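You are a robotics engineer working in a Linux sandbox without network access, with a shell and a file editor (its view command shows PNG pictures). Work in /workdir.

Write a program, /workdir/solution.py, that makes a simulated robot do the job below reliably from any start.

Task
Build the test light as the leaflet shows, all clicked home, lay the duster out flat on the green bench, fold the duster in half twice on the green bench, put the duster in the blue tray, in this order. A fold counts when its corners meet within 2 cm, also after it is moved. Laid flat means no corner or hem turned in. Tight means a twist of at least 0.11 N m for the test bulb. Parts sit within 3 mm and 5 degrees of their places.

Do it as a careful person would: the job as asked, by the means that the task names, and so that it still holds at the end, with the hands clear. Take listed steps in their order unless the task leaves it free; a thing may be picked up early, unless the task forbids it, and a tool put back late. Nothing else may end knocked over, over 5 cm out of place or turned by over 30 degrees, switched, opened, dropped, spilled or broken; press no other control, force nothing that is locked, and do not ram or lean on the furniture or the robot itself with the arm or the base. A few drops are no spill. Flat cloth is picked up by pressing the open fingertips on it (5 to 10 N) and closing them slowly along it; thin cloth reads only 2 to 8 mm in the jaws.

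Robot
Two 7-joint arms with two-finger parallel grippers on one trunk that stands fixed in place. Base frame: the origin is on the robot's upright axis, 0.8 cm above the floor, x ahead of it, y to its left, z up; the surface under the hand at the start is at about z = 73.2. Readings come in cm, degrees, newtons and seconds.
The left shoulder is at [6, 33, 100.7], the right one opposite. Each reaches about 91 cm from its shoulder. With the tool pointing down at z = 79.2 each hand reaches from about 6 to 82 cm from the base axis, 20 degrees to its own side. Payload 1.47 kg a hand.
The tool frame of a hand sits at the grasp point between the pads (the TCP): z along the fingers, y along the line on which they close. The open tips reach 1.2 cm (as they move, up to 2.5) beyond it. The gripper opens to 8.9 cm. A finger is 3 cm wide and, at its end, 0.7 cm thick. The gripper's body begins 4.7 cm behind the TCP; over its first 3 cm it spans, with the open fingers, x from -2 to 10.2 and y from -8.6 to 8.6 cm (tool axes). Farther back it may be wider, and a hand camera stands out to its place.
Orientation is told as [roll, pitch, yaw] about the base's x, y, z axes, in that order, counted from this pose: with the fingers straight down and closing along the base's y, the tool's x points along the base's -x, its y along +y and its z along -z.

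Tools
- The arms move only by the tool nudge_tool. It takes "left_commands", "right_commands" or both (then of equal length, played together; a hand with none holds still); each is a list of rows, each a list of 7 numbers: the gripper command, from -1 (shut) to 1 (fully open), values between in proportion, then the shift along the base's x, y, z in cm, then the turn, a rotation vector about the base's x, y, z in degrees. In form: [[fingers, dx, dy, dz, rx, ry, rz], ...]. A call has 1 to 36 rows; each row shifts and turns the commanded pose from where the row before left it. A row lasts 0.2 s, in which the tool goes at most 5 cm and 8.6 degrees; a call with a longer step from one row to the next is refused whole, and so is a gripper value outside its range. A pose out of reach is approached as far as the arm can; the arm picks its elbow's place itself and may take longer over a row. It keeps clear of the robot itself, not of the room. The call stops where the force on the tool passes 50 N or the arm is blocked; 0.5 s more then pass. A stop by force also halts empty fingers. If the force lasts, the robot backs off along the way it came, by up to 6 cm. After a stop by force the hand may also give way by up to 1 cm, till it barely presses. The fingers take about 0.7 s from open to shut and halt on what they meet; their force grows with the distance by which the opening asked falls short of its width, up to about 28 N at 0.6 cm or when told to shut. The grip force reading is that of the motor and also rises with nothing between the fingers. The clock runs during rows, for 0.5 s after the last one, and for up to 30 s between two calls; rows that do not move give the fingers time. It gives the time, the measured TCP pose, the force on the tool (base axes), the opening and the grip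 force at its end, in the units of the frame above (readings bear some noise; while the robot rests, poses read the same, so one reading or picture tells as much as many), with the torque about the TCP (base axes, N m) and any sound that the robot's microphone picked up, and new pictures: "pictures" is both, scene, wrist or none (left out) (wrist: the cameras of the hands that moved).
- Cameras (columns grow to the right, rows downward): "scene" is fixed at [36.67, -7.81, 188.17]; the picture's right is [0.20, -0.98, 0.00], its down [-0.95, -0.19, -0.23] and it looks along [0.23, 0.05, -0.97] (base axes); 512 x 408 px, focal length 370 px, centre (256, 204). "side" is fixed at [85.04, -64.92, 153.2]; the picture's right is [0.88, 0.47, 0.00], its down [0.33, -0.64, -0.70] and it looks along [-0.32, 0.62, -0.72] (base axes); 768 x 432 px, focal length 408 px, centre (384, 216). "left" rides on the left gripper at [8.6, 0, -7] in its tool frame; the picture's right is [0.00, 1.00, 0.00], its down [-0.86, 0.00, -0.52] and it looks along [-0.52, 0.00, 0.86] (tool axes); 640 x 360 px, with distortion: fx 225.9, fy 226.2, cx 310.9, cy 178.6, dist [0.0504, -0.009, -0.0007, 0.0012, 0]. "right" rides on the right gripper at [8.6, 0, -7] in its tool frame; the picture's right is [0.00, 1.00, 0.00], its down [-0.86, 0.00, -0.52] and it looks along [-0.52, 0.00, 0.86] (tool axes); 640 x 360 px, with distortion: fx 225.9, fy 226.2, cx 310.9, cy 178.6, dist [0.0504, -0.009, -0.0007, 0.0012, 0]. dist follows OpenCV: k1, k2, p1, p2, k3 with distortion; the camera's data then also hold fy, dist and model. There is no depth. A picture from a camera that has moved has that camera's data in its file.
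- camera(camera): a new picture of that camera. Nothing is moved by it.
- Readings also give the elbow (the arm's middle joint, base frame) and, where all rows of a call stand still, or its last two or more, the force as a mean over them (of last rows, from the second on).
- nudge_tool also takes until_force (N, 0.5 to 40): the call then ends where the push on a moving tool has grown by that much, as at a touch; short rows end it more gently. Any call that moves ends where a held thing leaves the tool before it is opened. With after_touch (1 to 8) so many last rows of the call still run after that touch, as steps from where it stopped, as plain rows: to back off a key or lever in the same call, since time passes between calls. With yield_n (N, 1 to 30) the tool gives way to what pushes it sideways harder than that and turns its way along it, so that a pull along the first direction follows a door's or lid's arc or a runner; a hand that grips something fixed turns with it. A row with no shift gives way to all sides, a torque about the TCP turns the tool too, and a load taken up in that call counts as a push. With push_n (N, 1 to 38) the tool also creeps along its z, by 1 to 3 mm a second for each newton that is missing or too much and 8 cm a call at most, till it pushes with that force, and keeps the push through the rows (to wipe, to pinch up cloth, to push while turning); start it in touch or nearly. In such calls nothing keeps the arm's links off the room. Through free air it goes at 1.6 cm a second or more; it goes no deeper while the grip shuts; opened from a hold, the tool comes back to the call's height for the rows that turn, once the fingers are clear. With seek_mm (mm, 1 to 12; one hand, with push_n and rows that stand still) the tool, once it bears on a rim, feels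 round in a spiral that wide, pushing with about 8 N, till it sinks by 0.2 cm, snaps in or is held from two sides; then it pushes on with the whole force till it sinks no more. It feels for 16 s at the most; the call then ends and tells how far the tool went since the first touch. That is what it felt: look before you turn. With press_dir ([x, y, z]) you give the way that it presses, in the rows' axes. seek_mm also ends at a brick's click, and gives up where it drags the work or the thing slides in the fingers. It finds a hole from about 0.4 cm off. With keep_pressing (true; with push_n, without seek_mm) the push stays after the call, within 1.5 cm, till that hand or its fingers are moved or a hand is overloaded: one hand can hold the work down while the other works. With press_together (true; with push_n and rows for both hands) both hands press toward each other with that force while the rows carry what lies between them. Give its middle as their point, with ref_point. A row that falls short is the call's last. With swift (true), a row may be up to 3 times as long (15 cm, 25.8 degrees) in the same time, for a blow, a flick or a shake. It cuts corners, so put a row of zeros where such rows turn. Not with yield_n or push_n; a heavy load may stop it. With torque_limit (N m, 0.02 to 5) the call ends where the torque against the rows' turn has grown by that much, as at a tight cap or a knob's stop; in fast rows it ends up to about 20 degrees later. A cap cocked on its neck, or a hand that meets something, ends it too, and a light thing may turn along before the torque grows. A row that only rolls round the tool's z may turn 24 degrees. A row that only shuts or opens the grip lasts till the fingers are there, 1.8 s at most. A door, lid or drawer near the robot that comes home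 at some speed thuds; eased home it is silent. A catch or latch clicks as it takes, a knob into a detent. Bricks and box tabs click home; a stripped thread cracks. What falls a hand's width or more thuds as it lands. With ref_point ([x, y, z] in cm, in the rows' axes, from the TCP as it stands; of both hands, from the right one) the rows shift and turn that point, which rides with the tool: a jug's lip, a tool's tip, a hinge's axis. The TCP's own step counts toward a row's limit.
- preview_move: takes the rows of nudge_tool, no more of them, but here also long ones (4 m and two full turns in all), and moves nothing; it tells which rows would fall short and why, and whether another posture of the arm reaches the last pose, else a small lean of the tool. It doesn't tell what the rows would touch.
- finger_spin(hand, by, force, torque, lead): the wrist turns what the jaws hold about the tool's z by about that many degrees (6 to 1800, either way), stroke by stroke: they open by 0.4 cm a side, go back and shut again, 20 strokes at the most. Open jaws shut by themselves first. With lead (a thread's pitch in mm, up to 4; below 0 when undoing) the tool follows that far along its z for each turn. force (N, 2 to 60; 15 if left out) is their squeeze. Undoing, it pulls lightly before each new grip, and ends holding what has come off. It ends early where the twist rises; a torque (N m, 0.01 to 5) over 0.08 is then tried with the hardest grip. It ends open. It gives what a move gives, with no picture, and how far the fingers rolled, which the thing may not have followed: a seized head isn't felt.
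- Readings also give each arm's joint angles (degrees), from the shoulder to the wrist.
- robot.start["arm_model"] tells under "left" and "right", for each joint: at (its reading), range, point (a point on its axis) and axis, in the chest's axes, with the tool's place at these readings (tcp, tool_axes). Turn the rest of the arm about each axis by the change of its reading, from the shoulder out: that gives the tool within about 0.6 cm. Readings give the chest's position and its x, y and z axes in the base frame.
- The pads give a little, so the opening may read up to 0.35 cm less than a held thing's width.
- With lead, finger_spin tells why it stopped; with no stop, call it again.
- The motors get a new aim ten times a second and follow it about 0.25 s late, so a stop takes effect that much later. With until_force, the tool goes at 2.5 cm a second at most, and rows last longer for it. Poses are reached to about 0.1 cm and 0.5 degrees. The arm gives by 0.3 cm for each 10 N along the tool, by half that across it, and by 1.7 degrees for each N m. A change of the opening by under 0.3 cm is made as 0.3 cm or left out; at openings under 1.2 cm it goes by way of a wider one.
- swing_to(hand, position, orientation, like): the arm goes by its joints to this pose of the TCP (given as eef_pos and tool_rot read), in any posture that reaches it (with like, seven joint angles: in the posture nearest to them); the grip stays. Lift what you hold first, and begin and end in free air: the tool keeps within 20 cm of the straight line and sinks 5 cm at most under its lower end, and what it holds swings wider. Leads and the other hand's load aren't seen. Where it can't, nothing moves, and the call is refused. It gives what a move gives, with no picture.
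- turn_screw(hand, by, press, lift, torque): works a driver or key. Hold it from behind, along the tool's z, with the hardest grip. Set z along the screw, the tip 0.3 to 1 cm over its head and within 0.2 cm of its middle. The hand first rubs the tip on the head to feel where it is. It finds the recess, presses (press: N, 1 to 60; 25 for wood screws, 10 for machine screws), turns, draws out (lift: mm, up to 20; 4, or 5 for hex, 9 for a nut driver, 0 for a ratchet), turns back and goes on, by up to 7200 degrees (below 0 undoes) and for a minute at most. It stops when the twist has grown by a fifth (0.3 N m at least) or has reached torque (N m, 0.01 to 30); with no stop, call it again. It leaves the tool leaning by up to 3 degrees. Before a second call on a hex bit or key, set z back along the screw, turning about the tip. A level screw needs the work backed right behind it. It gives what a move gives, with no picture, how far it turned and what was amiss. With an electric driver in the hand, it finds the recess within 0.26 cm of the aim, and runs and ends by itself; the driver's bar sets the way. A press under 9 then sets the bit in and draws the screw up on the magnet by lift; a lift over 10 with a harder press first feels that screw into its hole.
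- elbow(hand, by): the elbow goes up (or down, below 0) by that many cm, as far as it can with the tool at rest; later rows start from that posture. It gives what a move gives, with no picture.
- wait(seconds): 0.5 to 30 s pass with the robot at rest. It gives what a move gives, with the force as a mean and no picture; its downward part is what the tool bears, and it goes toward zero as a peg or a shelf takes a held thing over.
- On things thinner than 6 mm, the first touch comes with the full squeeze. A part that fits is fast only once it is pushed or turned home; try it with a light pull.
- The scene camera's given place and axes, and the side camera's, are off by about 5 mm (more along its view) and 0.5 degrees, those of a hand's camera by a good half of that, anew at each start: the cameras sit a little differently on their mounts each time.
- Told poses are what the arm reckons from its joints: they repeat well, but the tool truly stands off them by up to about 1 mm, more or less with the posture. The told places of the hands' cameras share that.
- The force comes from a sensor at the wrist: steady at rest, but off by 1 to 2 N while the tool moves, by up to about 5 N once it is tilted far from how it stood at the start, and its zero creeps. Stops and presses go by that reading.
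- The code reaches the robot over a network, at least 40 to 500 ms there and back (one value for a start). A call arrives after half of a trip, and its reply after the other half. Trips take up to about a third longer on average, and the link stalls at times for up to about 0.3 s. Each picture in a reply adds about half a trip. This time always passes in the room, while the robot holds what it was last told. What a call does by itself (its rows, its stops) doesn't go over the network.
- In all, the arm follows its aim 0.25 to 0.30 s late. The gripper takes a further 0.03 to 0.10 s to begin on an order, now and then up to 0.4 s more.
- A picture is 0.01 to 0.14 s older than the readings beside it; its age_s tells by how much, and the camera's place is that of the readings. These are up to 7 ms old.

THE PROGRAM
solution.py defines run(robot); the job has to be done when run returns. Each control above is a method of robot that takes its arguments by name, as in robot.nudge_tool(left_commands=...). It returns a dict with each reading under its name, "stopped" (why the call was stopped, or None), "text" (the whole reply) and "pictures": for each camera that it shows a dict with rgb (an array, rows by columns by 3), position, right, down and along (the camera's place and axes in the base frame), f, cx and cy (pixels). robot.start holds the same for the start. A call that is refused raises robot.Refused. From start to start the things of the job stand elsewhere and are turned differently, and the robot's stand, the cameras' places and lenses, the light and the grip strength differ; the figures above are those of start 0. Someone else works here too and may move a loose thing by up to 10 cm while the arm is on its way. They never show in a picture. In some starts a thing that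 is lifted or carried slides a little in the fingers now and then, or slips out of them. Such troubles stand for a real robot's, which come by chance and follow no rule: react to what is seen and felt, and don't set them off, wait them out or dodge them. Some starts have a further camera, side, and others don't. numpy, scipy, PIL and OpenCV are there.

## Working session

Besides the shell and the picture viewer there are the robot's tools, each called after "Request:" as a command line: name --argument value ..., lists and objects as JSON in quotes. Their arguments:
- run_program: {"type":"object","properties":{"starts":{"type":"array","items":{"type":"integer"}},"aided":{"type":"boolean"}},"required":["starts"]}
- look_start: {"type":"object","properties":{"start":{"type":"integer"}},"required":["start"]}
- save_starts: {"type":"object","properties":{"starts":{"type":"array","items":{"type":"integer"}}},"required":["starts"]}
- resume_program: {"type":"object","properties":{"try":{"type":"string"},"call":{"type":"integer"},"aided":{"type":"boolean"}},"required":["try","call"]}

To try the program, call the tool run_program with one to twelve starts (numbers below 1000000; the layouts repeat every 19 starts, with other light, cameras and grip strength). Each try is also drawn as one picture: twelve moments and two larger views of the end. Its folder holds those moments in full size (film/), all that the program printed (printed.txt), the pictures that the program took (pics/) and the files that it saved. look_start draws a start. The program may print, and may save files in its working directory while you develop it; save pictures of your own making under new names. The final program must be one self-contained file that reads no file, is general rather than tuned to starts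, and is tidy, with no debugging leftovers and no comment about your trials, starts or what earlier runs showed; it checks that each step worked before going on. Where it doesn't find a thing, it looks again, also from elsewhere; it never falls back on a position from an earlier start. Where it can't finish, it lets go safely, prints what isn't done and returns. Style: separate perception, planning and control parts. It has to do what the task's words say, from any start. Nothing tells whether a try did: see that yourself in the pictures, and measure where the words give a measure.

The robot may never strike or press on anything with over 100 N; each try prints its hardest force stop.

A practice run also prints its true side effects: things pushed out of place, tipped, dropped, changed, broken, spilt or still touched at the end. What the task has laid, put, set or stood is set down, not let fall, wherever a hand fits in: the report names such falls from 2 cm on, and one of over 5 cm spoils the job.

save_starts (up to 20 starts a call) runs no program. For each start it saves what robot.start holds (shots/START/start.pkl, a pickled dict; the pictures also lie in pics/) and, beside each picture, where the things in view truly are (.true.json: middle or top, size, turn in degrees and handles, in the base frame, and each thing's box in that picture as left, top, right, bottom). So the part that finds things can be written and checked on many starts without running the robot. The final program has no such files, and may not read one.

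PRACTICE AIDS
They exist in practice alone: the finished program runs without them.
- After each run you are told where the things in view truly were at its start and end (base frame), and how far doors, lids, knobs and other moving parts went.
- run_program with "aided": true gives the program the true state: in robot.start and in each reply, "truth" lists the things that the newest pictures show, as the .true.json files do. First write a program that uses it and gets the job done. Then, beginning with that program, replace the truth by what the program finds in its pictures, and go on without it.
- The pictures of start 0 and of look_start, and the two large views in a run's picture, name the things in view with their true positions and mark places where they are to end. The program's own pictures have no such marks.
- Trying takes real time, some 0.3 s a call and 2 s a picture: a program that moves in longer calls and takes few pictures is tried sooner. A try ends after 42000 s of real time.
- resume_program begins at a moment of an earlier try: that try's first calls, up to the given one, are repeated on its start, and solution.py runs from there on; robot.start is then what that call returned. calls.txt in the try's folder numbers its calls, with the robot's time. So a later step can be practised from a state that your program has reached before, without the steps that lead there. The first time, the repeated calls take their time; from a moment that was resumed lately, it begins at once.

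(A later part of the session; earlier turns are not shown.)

Request:
resume_program --try "007_start7" --call 79 --aided true

```text
start 7: the program ran to its end; ended at 207 s after 32 calls; force stops 0; side effects: none; picture: runs/035_start7/film.png
truly, at the start (base frame, cm): skirt ring middle [37.2, 1.5, 74.5], turned 119.0 degrees; bulb holder middle [36.5, -6.6, 75.6], turned 66.0 degrees; test bulb middle [56.5, -0.3, 75.5], turned -125.0 degrees; switch module middle [43.1, -7.6, 74.8], turned 42.0 degrees; fuse bridge middle [68.3, -15.0, 74.3], turned 59.0 degrees; pilot neon middle [60.3, -22.5, 74.3], turned -152.0 degrees; probe terminal middle [60.8, -13.8, 74.3], turned -110.0 degrees; duster middle [45.6, 19.7, 75.5], its own corners [[35.0, 22.8, 73.7], [42.5, 15.8, 73.7], [50.0, 7.5, 74.9], [48.8, 27.8, 73.8]], 32% lying open; green bench top [67.4, -26.0, 73.6], turned -79.0 degrees; blue tray top [39.1, 43.4, 74.0], turned -79.0 degrees; solder reel middle [56.4, -40.3, 77.9], turned -79.0 degrees; folded beige shorts middle [53.7, -43.4, 76.0], turned -78.0 degrees; folded beige shorts middle [52.1, -45.2, 74.4], turned -81.0 degrees; red tape middle [51.6, -49.8, 77.8], turned -79.0 degrees; dish middle [75.7, -42.7, 74.7], turned -79.0 degrees; blue tray middle [39.1, 43.4, 75.0], turned -79.0 degrees
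truly, at the end (base frame, cm): skirt ring middle [41.6, -2.1, 74.5], turned 137.0 degrees; bulb holder middle [36.5, -6.6, 75.6], turned 66.0 degrees; test bulb middle [56.5, -0.3, 75.5], turned -125.0 degrees; switch module middle [43.1, -7.6, 74.8], turned 42.0 degrees; fuse bridge middle [68.3, -15.0, 74.3], turned 59.0 degrees; pilot neon middle [60.3, -22.5, 74.3], turned -152.0 degrees; probe terminal middle [60.8, -13.8, 74.3], turned -110.0 degrees; duster middle [54.5, 21.3, 74.8], its own corners [[49.4, 32.4, 73.7], [55.2, 9.8, 75.0], [59.4, 8.0, 73.8], [51.5, 29.9, 73.7]], 24% lying open; green bench top [67.4, -26.0, 73.6], turned -79.0 degrees; blue tray top [39.1, 43.4, 74.0], turned -79.0 degrees; blue tray middle [39.1, 43.4, 75.0], turned -79.0 degrees; solder reel middle [56.4, -40.3, 77.9], turned -79.0 degrees; folded beige shorts middle [53.7, -43.4, 76.0], turned -78.0 degrees; folded beige shorts middle [52.1, -45.2, 74.4], turned -81.0 degrees; red tape middle [51.6, -49.8, 77.8], turned -79.0 degrees
```

```bash
cd /workdir && ./last.sh 1
```

```text
   4 [ 15.9 -41.3   6.3 144.4   5.8  60.   -4.8] [-50.65  57.81  52.6 ]
   5 [ 15.7 -20.3  13.7 147.6   5.5  35.6   1.3] [-41.96  52.67  56.39]
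   8 start t160 0.93 [[-16.6, 43.0, 1.3], [-16.0, 16.8, 0.5], [10.5, 16.5, 0.2], [8.2, 41.7, 0.7]]
   8 [  8.  -30.9  -0.3 136.7  15.8  64.2 -59.8]
  29 pinch left 0.2 [0.13 0.02 2.62]
  60 pinch right 0.2 [0.12 0.13 2.61]
  68 up 0.2 [[-15.0, 42.0, 6.0], [-14.9, 19.4, 3.0], [7.1, 16.4, 0.2], [5.6, 41.9, 0.8]]
  70 up 0.2 [[-15.0, 42.0, 6.0], [-14.9, 19.4, 3.0], [7.1, 16.4, 0.2], [5.6, 41.9, 0.8]]
  87 23.213098504940508 [-0.1 -0.2  0. ] [-0.6  0.6  0.7]
  96 24 [ 0.3 -1.7 -0.1] [-0.1  1.3  0.3]
 101 25 [ 1.  -4.  -0.2] [-1.   4.3  0.8]
 102 hang 0.2 [[11.6, 42.7, 32.0], [11.5, 18.7, 29.1], [12.4, 15.8, 8.6], [12.5, 40.8, 8.8]]
 118    # 19 nudge_tool STOPPED stopped in row 1 (left hand): the arm was blocked (forearm on something outside); the commanded pose is now the measured one
 120 laid 0.2 [[11.7, 42.6, 31.8], [11.5, 18.7, 29.1], [12.5, 15.6, 8.5], [12.6, 40.7, 8.5]]
 125    # 21 nudge_tool STOPPED stopped in row 3 (left hand): the arm was blocked; the commanded pose is now the measured one
 130    # 22 nudge_tool STOPPED stopped in row 3 (left hand): the arm was blocked (forearm on something outside); the commanded pose is now the measured one
 131 open 4.0 [[5.9, 42.4, 0.1], [7.2, 19.2, 1.4], [11.0, 16.6, 0.2], [7.4, 39.6, 0.1]]
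 132    # 24 nudge_tool STOPPED stopped in row 3 (left hand): the arm was blocked (forearm on something outside); the commanded pose is now the measured one
 140 laid t207 0.24 [[5.9, 42.4, 0.1], [7.2, 19.2, 1.4], [11.0, 16.6, 0.2], [7.4, 39.6, 0.1]]
111 206.9 s camera
```

View /workdir/view/a.png

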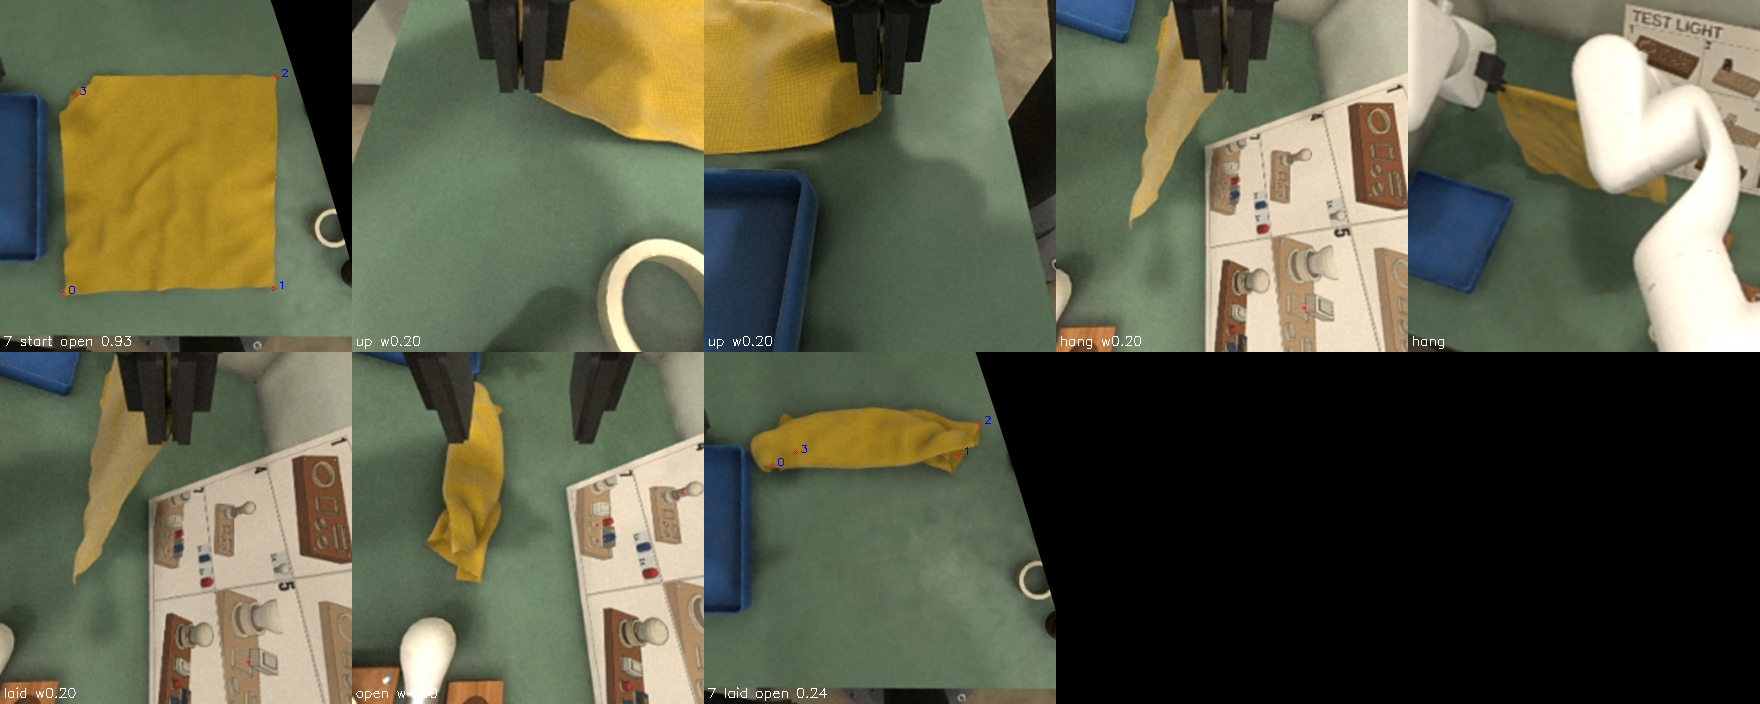

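```bash
cd /workdir && sed -n 83,104p runs/035_start7/calls.txt | tr '\n' ';'; cat > dev/e5.py <<'E'
def run(robot):
    L,l,r,F=rig(robot); c=np.array([-2,29.]); W=23.2
    def el(): log(l.read('joint angles'),apply(inverse(F),l.read('elbow')),'nat',l.arm.solve((F@l.pose)[None])[0][0])
    st=lambda x,z,w=24,a=25:(tipp([x,30+w/2,z],attitude(90,[a,0]),0),tipp([x,30-w/2,z],attitude(-90,[a,0]),0))
    el()
    for s in ((raised(l.pose,5),raised(r.pose,5)),st(-7,15,W,12),st(0,22,W),st(12,26)):
        both((l,r),s); el()
    L.call('elbow',hand='left',by=10); el()
    both((l,r),st(13,23),st(7,17),st(-9,3),st(-13,.7),step=3); snap(r,'laid'); el()
    both((l,r),st(-13,.5,a=0)); both((l,r),st(-13,.5,a=0),st(-13,.5,a=0),opening=4); snap(r,'open');both((l,r),st(-13,10,a=0))
    r.move(pose_of([-18,-5,25],attitude(-90)))
    C=survey(l,c,'laid')
E
./build.sh dev/ch.py dev/e5.py
```

```text
83 156.7 s camera;84 158.2 s nudge_tool;85 160.4 s swing_to;86 160.7 s camera;87 163.0 s swing_to;88 168.2 s nudge_tool;89 170.1 s nudge_tool;90 174.1 s nudge_tool;91 176.2 s nudge_tool;92 178.0 s nudge_tool;93 180.9 s nudge_tool;94 182.3 s nudge_tool;95 182.5 s camera;96 182.8 s camera;97 186.3 s nudge_tool;98 188.2 s nudge_tool;99 189.2 s nudge_tool;100 189.5 s camera;101 189.8 s camera;102 192.9 s nudge_tool;103 193.2 s camera;104 194.6 s nudge_tool;
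```

Request:
resume_program --try "035_start7" --call 93 --aided true

```text
start 7: the program ran to its end; ended at 212 s after 19 calls; force stops 0; side effects: none; picture: runs/036_start7/film.png
truly, at the start (base frame, cm): skirt ring middle [37.2, 1.5, 74.5], turned 119.0 degrees; bulb holder middle [36.5, -6.6, 75.6], turned 66.0 degrees; test bulb middle [56.5, -0.3, 75.5], turned -125.0 degrees; switch module middle [43.1, -7.6, 74.8], turned 42.0 degrees; fuse bridge middle [68.3, -15.0, 74.3], turned 59.0 degrees; pilot neon middle [60.3, -22.5, 74.3], turned -152.0 degrees; probe terminal middle [60.8, -13.8, 74.3], turned -110.0 degrees; duster middle [45.6, 19.7, 75.5], its own corners [[35.0, 22.8, 73.7], [42.5, 15.8, 73.7], [50.0, 7.5, 74.9], [48.8, 27.8, 73.8]], 32% lying open; green bench top [67.4, -26.0, 73.6], turned -79.0 degrees; blue tray top [39.1, 43.4, 74.0], turned -79.0 degrees; solder reel middle [56.4, -40.3, 77.9], turned -79.0 degrees; folded beige shorts middle [53.7, -43.4, 76.0], turned -78.0 degrees; folded beige shorts middle [52.1, -45.2, 74.4], turned -81.0 degrees; red tape middle [51.6, -49.8, 77.8], turned -79.0 degrees; dish middle [75.7, -42.7, 74.7], turned -79.0 degrees; blue tray middle [39.1, 43.4, 75.0], turned -79.0 degrees
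truly, at the end (base frame, cm): skirt ring middle [41.6, -2.1, 74.5], turned 137.0 degrees; bulb holder middle [36.5, -6.6, 75.6], turned 66.0 degrees; test bulb middle [56.5, -0.3, 75.5], turned -125.0 degrees; switch module middle [43.1, -7.6, 74.8], turned 42.0 degrees; fuse bridge middle [68.3, -15.0, 74.3], turned 59.0 degrees; pilot neon middle [60.3, -22.5, 74.3], turned -152.0 degrees; probe terminal middle [60.8, -13.8, 74.3], turned -110.0 degrees; duster middle [53.1, 21.0, 74.8], its own corners [[47.7, 32.3, 73.9], [53.0, 9.5, 74.5], [57.1, 6.4, 73.7], [53.5, 30.0, 74.6]], 25% lying open; green bench top [67.4, -26.0, 73.6], turned -79.0 degrees; blue tray top [39.1, 43.4, 74.0], turned -79.0 degrees; blue tray middle [39.1, 43.4, 75.0], turned -79.0 degrees; solder reel middle [56.4, -40.3, 77.9], turned -79.0 degrees; folded beige shorts middle [53.7, -43.4, 76.0], turned -78.0 degrees; folded beige shorts middle [52.1, -45.2, 74.4], turned -81.0 degrees; red tape middle [51.6, -49.8, 77.8], turned -79.0 degrees
```

```bash
cd /workdir && ./last.sh 1
```

```text
  69 [-17.6 -18.9  41.8 174.3  33.1  23.1  94.1] [-42.01  47.16  56.1 ] nat [ 13.15 -16.1   -0.   175.85  -0.1   19.93 115.66]
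  76 [-14.8 -35.6  36.7 172.8  31.6  41.7  94.1] [-50.03  47.29  53.42] nat [ 13.13 -31.    -0.   174.23   0.08  36.85 115.47]
  86 [-20.3 -43.3  31.7 162.2  24.   47.5  91.9] [-52.76  45.89  51.49] nat [  9.98 -37.83  -0.18 162.99  -6.34  44.34 114.83]
  97 [-23.9 -42.8  30.8 155.8  22.2  40.1  90.7] [-52.24  44.97  51.7 ] nat [  7.6  -37.15  -0.27 156.27 -12.6   38.3  116.56]
 107 [-37.4 -18.8  36.7 132.8  10.4  38.6  94.2] [-40.07  46.07  56.19] nat [  2.11 -14.92  -0.39 132.93  -8.63  38.33 108.15]
 113 [-14.8 -15.6  15.7 133.   -1.5  38.1 103. ] [-39.49  49.72  56.69] nat [  2.2  -14.93  -0.4  132.87  -8.73  38.43 108.4 ]
 125    # 6 nudge_tool STOPPED stopped in row 1 (left hand): the arm was blocked (forearm on something outside); the commanded pose is now the measured one
 127 laid 0.2 [[11.5, 42.6, 26.6], [11.4, 19.1, 24.0], [12.4, 15.6, 3.5], [12.4, 40.8, 3.4]]
 127 [ 36.3 -17.4 -32.2 132.  -23.9  41.2 119.6] [-37.64  56.49  56.4 ] nat [  2.07 -14.68  -0.42 132.75  -9.14  38.5  108.87]
 134    # 8 nudge_tool STOPPED stopped in row 3 (left hand): the arm was blocked (forearm on something outside); the commanded pose is now the measured one
 138    # 9 nudge_tool STOPPED stopped in row 3 (left hand): the arm was blocked; the commanded pose is now the measured one
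 139 open 4.0 [[4.2, 42.7, 0.3], [5.0, 19.3, 0.9], [8.5, 15.5, 0.1], [9.4, 39.3, 1.0]]
 141    # 11 nudge_tool STOPPED stopped in row 2 (left hand): the arm was blocked (forearm on something outside); the commanded pose is now the measured one
 148 laid t211 0.25 [[4.2, 42.7, 0.3], [5.0, 19.3, 0.9], [8.5, 15.5, 0.1], [9.4, 39.3, 1.0]]
112 211.6 s camera
```

View /workdir/view/a.png

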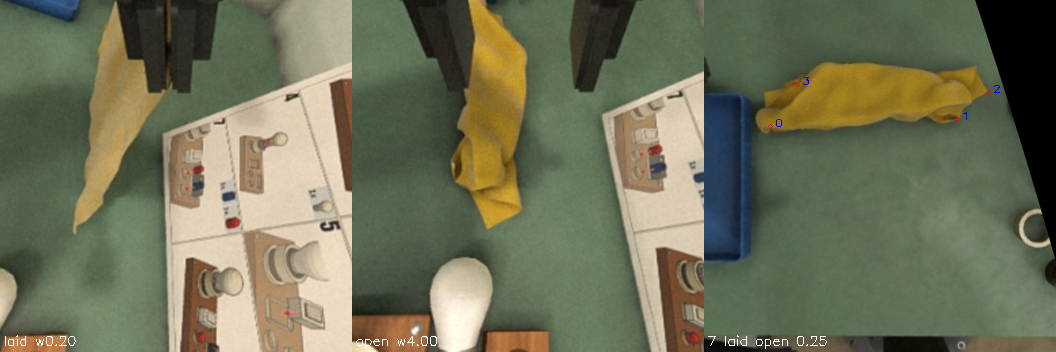

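```bash
cd /workdir
python - <<'E'
import sys; sys.path.insert(0,'/workdir/dev')
from lib import *
st=pickle.load(open('shots/0/start.pkl','rb')); A=Arm(st,'left'); print(A.low,A.high); print(length(np.diff(A.points,axis=0)),length(A.tool[:3,3]-A.points[-1]))
s=open('/workdir/src/40_arm.py').read()
s=s.replace("(joints[:, 3] > 34)","(joints[:, 3] > 34) & (joints[:, 3] < 165)"); open('/workdir/src/40_arm.py','w').write(s)
s=open('/workdir/dev/ch.py').read()
s=s.replace("        if x['stopped']: break","        if x['stopped']: raise Mishap(x['stopped'])")
s+='''def easy(h,p,az,w=0,lean=(0,0)):
    out=heading(h.outward(p)); cand=np.array([tipp(p,attitude(az,np.array(lean)+out*a),w) for a in sorted(range(-40,61,5),key=abs)])
    ok=h.arm.solve(h.frame@cand)[1]
    if not ok.any(): raise Mishap('no pose %s'%p)
    return cand[np.argmax(ok)]
'''
open('/workdir/dev/ch.py','w').write(s)
E
cat > dev/e5.py <<'E'
def run(robot):
    L,l,r,F=rig(robot); c=np.array([0,29.]); W=23.2
    def el(): log(l.read('joint angles'),apply(inverse(F),l.read('elbow')),'nat',l.arm.solve((F@l.pose)[None])[0][0])
    st=lambda x,z,w=24:(easy(l,[x,30+w/2,z],90),easy(r,[x,30-w/2,z],-90))
    both((l,r),st(13,23),st(7,17),st(-7,3),st(-11,.7),step=3); snap(r,'laid'); el()
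    both((l,r),st(-11,.5)); both((l,r),st(-11,.5),st(-11,.5),opening=4); snap(r,'open');snap(l,'open');both((l,r),st(-11,10)); snap(r,'open');snap(l,'open')
    r.move(pose_of([-18,-5,25],attitude(-90)))
    C=survey(l,c,'laid')
E
./build.sh dev/ch.py dev/e5.py
```

```text
[-175. -116. -175.   -3. -175.  -95. -175.] [175. 118. 175. 181. 175. 178. 175.]
[ 0.   29.3   5.25 35.11  0.   12.32] 14.980013351128887
```

Request:
resume_program --try "036_start7" --call 102 --aided true

```text
start 7: the program ran to its end; ended at 215 s after 17 calls; force stops 0; side effects: none; picture: runs/037_start7/film.png
truly, at the start (base frame, cm): skirt ring middle [37.2, 1.5, 74.5], turned 119.0 degrees; bulb holder middle [36.5, -6.6, 75.6], turned 66.0 degrees; test bulb middle [56.5, -0.3, 75.5], turned -125.0 degrees; switch module middle [43.1, -7.6, 74.8], turned 42.0 degrees; fuse bridge middle [68.3, -15.0, 74.3], turned 59.0 degrees; pilot neon middle [60.3, -22.5, 74.3], turned -152.0 degrees; probe terminal middle [60.8, -13.8, 74.3], turned -110.0 degrees; duster middle [45.6, 19.7, 75.5], its own corners [[35.0, 22.8, 73.7], [42.5, 15.8, 73.7], [50.0, 7.5, 74.9], [48.8, 27.8, 73.8]], 32% lying open; green bench top [67.4, -26.0, 73.6], turned -79.0 degrees; blue tray top [39.1, 43.4, 74.0], turned -79.0 degrees; solder reel middle [56.4, -40.3, 77.9], turned -79.0 degrees; folded beige shorts middle [53.7, -43.4, 76.0], turned -78.0 degrees; folded beige shorts middle [52.1, -45.2, 74.4], turned -81.0 degrees; red tape middle [51.6, -49.8, 77.8], turned -79.0 degrees; dish middle [75.7, -42.7, 74.7], turned -79.0 degrees; blue tray middle [39.1, 43.4, 75.0], turned -79.0 degrees
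truly, at the end (base frame, cm): skirt ring middle [41.6, -2.1, 74.5], turned 137.0 degrees; bulb holder middle [36.5, -6.6, 75.6], turned 66.0 degrees; test bulb middle [56.5, -0.3, 75.5], turned -125.0 degrees; switch module middle [43.1, -7.6, 74.8], turned 42.0 degrees; fuse bridge middle [68.3, -15.0, 74.3], turned 59.0 degrees; pilot neon middle [60.3, -22.5, 74.3], turned -152.0 degrees; probe terminal middle [60.8, -13.8, 74.3], turned -110.0 degrees; duster middle [44.8, 18.9, 74.0], its own corners [[30.9, 29.6, 75.1], [34.5, 5.2, 74.6], [60.0, 7.1, 74.1], [51.5, 30.6, 73.7]], 86% lying open; green bench top [67.4, -26.0, 73.6], turned -79.0 degrees; blue tray top [39.1, 43.4, 74.0], turned -79.0 degrees; blue tray middle [39.1, 43.4, 75.0], turned -79.0 degrees; solder reel middle [56.4, -40.3, 77.9], turned -79.0 degrees; folded beige shorts middle [53.7, -43.4, 76.0], turned -78.0 degrees; folded beige shorts middle [52.1, -45.2, 74.4], turned -81.0 degrees; red tape middle [51.6, -49.8, 77.8], turned -79.0 degrees
```

```bash
cd /workdir && ./last.sh 0.9
```

```text
 106 laid 0.2 [[-10.8, 42.4, 1.7], [-12.7, 19.1, 0.3], [11.2, 15.7, 0.4], [7.6, 40.3, 0.1]]
 106 [ -9.9  -7.5  20.1 164.    5.2  28.2 106.4] [-35.55  49.46  56.82] nat [  8.78  -7.09  -0.01 163.98  -0.38  28.17 110.3 ]
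 115 open 4.0 [[-11.4, 43.7, 1.3], [-11.9, 18.9, 0.8], [11.4, 15.6, 0.5], [7.6, 40.3, 0.1]]
 116 open 4.0 [[-11.4, 43.7, 1.3], [-11.9, 18.9, 0.8], [11.4, 15.6, 0.5], [7.6, 40.3, 0.1]]
 120 open 4.0 [[-12.8, 43.2, 1.5], [-14.0, 18.6, 1.0], [11.4, 15.6, 0.5], [7.6, 40.3, 0.1]]
 121 open 4.0 [[-12.8, 43.2, 1.5], [-14.0, 18.6, 1.0], [11.4, 15.6, 0.5], [7.6, 40.3, 0.1]]
 128 laid t214 0.86 [[-12.8, 43.2, 1.5], [-14.0, 18.6, 1.0], [11.4, 15.6, 0.5], [7.6, 40.3, 0.1]]
119 214.6 s camera
```

View /workdir/view/a.png

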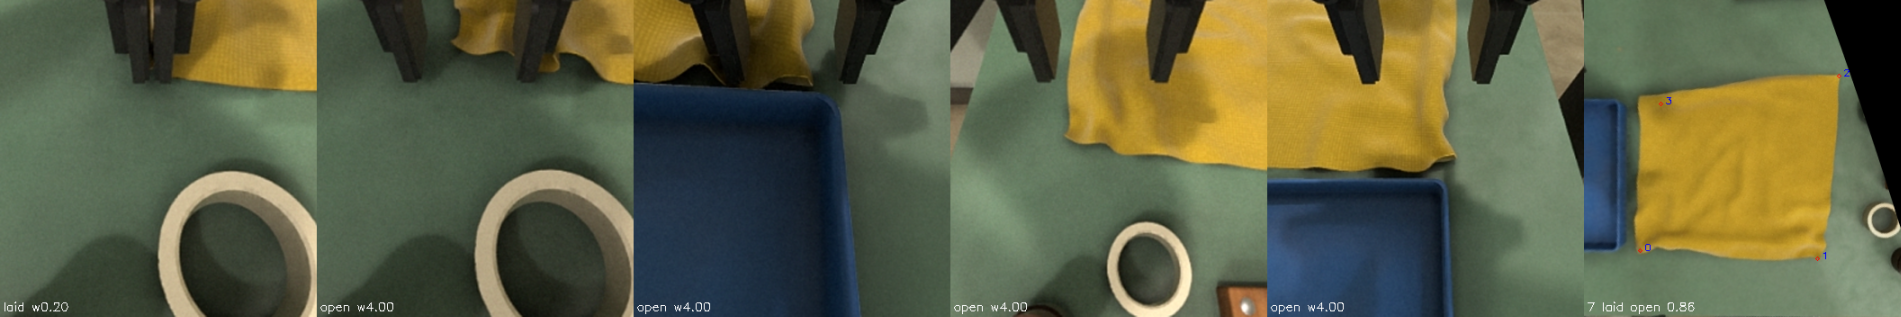

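```bash
cd /workdir && cat >> dev/ch.py <<'E'
def slide(h,p,d,push=5,w=1.5,step=1.2,az=None,z=.6):
    p=np.array(p[:2],float); d=np.array(d,float)
    if az is None: az=facing(h,p,[d[1],-d[0]])
    P=easy(h,[*p,z],az,w); t=time.time()
    h.move(raised(P,6),P,opening=w); n=int(np.ceil(length(d)/step))
    x=h.play([h.row(np.eye(4),np.eye(4))]*3+[h.row(np.eye(4),pose_of([*d/n,0]))]*n,push_n=push)
    log('slide',h.pose[:3,3]-P[:3,3],h.read('wrist_force'),'%.0f'%(time.time()-t),x['stopped']); h.move(raised(h.pose,7))
E
cat > dev/e5.py <<'E'
def run(robot):
    L,l,r,F=rig(robot); c=np.array([0,29.])
    C=corners(F)
    slide(l,C[1,:2]+[1.5,1.5],[-4,-4]); C=survey(l,c,'slide1')
    slide(l,C[0,:2]+[1.5,-2],[-4,0],push=3); C=survey(l,c,'slide0')
    slide(l,C[3,:2]+[-2,-2],[4,1],push=8); C=survey(l,c,'slide3')
    slide(l,C[2,:2]+[-2,2],[3,-3],push=2,step=2.5); C=survey(l,c,'slide2')
E
./build.sh dev/ch.py dev/e5.py
```

```text
(no output)
```

Request:
resume_program --try "037_start7" --call 119 --aided true

```text
start 7: the program ran to its end; ended at 261 s after 28 calls; force stops 0; side effects: none; picture: runs/038_start7/film.png
truly, at the start (base frame, cm): skirt ring middle [37.2, 1.5, 74.5], turned 119.0 degrees; bulb holder middle [36.5, -6.6, 75.6], turned 66.0 degrees; test bulb middle [56.5, -0.3, 75.5], turned -125.0 degrees; switch module middle [43.1, -7.6, 74.8], turned 42.0 degrees; fuse bridge middle [68.3, -15.0, 74.3], turned 59.0 degrees; pilot neon middle [60.3, -22.5, 74.3], turned -152.0 degrees; probe terminal middle [60.8, -13.8, 74.3], turned -110.0 degrees; duster middle [45.6, 19.7, 75.5], its own corners [[35.0, 22.8, 73.7], [42.5, 15.8, 73.7], [50.0, 7.5, 74.9], [48.8, 27.8, 73.8]], 32% lying open; green bench top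 [67.4, -26.0, 73.6], turned -79.0 degrees; blue tray top [39.1, 43.4, 74.0], turned -79.0 degrees; solder reel middle [56.4, -40.3, 77.9], turned -79.0 degrees; folded beige shorts middle [53.7, -43.4, 76.0], turned -78.0 degrees; folded beige shorts middle [52.1, -45.2, 74.4], turned -81.0 degrees; red tape middle [51.6, -49.8, 77.8], turned -79.0 degrees; dish middle [75.7, -42.7, 74.7], turned -79.0 degrees; blue tray middle [39.1, 43.4, 75.0], turned -79.0 degrees
truly, at the end (base frame, cm): skirt ring middle [41.6, -2.1, 74.5], turned 137.0 degrees; bulb holder middle [36.5, -6.6, 75.6], turned 66.0 degrees; test bulb middle [56.5, -0.3, 75.5], turned -125.0 degrees; switch module middle [43.1, -7.6, 74.8], turned 42.0 degrees; fuse bridge middle [68.3, -15.0, 74.3], turned 59.0 degrees; pilot neon middle [60.3, -22.5, 74.3], turned -152.0 degrees; probe terminal middle [60.8, -13.8, 74.3], turned -110.0 degrees; duster middle [43.5, 17.6, 73.8], its own corners [[27.8, 27.6, 74.7], [33.1, 2.2, 74.5], [59.9, 6.8, 74.1], [52.8, 30.6, 73.7]], 97% lying open; green bench top [67.4, -26.0, 73.6], turned -79.0 degrees; blue tray top [39.1, 43.4, 74.0], turned -79.0 degrees; blue tray middle [39.1, 43.4, 75.0], turned -79.0 degrees; solder reel middle [56.4, -40.3, 77.9], turned -79.0 degrees; folded beige shorts middle [53.7, -43.4, 76.0], turned -78.0 degrees; folded beige shorts middle [52.1, -45.2, 74.4], turned -81.0 degrees; red tape middle [51.6, -49.8, 77.8], turned -79.0 degrees
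```

```bash
cd /workdir && ./last.sh 0.9
```

```text
  70 slide [-3.91 -4.01 -0.45] [0.5 1.  4.4] 9 None
  76 slide1 t228 0.97 [[-17.4, 40.2, 1.2], [-18.1, 14.3, 0.9], [8.9, 13.4, 0.8], [6.8, 38.0, 0.1]]
  86 slide [-4.03  0.1  -0.17] [0.3 0.1 0.3] 10 None
  93 slide0 t239 0.97 [[-21.0, 39.8, 1.1], [-18.4, 14.0, 0.9], [8.0, 15.5, 0.8], [4.2, 39.6, 0.2]]
 104 slide [ 4.18  0.85 -0.45] [-1.5 -1.1  8.5] 11 None
 111 slide3 t251 0.97 [[-16.8, 42.3, 1.1], [-16.3, 16.3, 0.9], [10.6, 16.1, 0.7], [8.5, 40.5, 0.1]]
 119 slide [ 2.99 -3.   -0.35] [ 0.   0.1 -0.1] 9 None
 126 slide2 t261 0.97 [[-16.3, 41.9, 1.1], [-15.9, 15.9, 0.9], [11.3, 15.3, 0.5], [8.9, 40.0, 0.1]]
147 261.1 s camera
```

View /workdir/view/a.png

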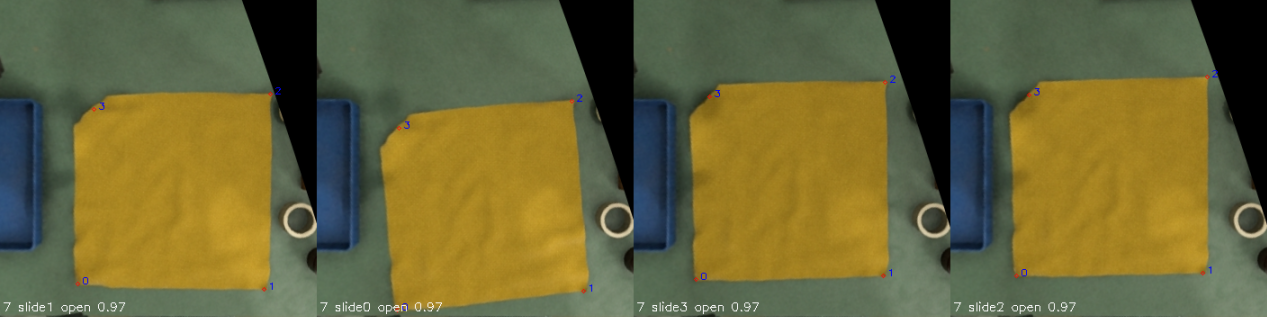

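```bash
cd /workdir
cat >> dev/ch.py <<'E'
CELL=.25
def cloth_mask(v,c,half=27):
    P=grid(np.array(c)-half,np.array(c)+half,CELL); hsv=cv2.cvtColor(v.sample(v.rgb,at_height(P,.3)),cv2.COLOR_RGB2HSV)
    m=(hsv[...,0]>17)&(hsv[...,0]<33)&(hsv[...,1]>140); m=ndimage.binary_opening(m); lab,n=ndimage.label(m)
    return P,ndimage.binary_fill_holes(lab==np.argmax(np.bincount(lab.ravel())[1:])+1)
def ready(l,r):
    r.swing(easy(r,[*(r.shoulder[:2]+heading(-10)*38),24],-10)); l.move(pose_of([-8,22,24],l.pose[:3,:3])); l.swing(easy(l,[-8,22,22],l.outward([-8,22])))
E
sed -i 's/; return C$/; survey.v=v; return C/' dev/ch.py
cat > dev/e6.py <<'E'
def run(robot):
    L,l,r,F=rig(robot); c=np.array([-2,28.]); ready(l,r); tag='start'
    for k in range(13):
        survey(l,c,tag); P,m=cloth_mask(survey.v,c)
        if k==12: break
        s=np.array([(1,1),(-1,-1),(1,-1),(-1,1)][k%4]); d=unit(s)
        disc=(length(grid([-2.5]*2,[2.5]*2,CELL))<=2.5).astype(np.float32); fill=cv2.filter2D(m.astype(np.float32),-1,disc/disc.sum())
        rim=m&~ndimage.binary_erosion(m); p=P[rim][np.argmax(P[rim]@d+(.5-fill[rim])*20)]
        near=P[m&(length(P-p)<3)].mean(0); q=p+unit(near-p)*1.2
        goal=c+s*[17,13.5]
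        if length(goal-q)<1: continue
        slide(l,q,goal-q,push=4,step=2,z=.4); tag='%s'%s
E
./build.sh dev/ch.py dev/e6.py; sed -i 's/int(1950\/sc\/352)/int(2000\/sc\/352)/' dev/tops.py
```

```text
(no output)
```

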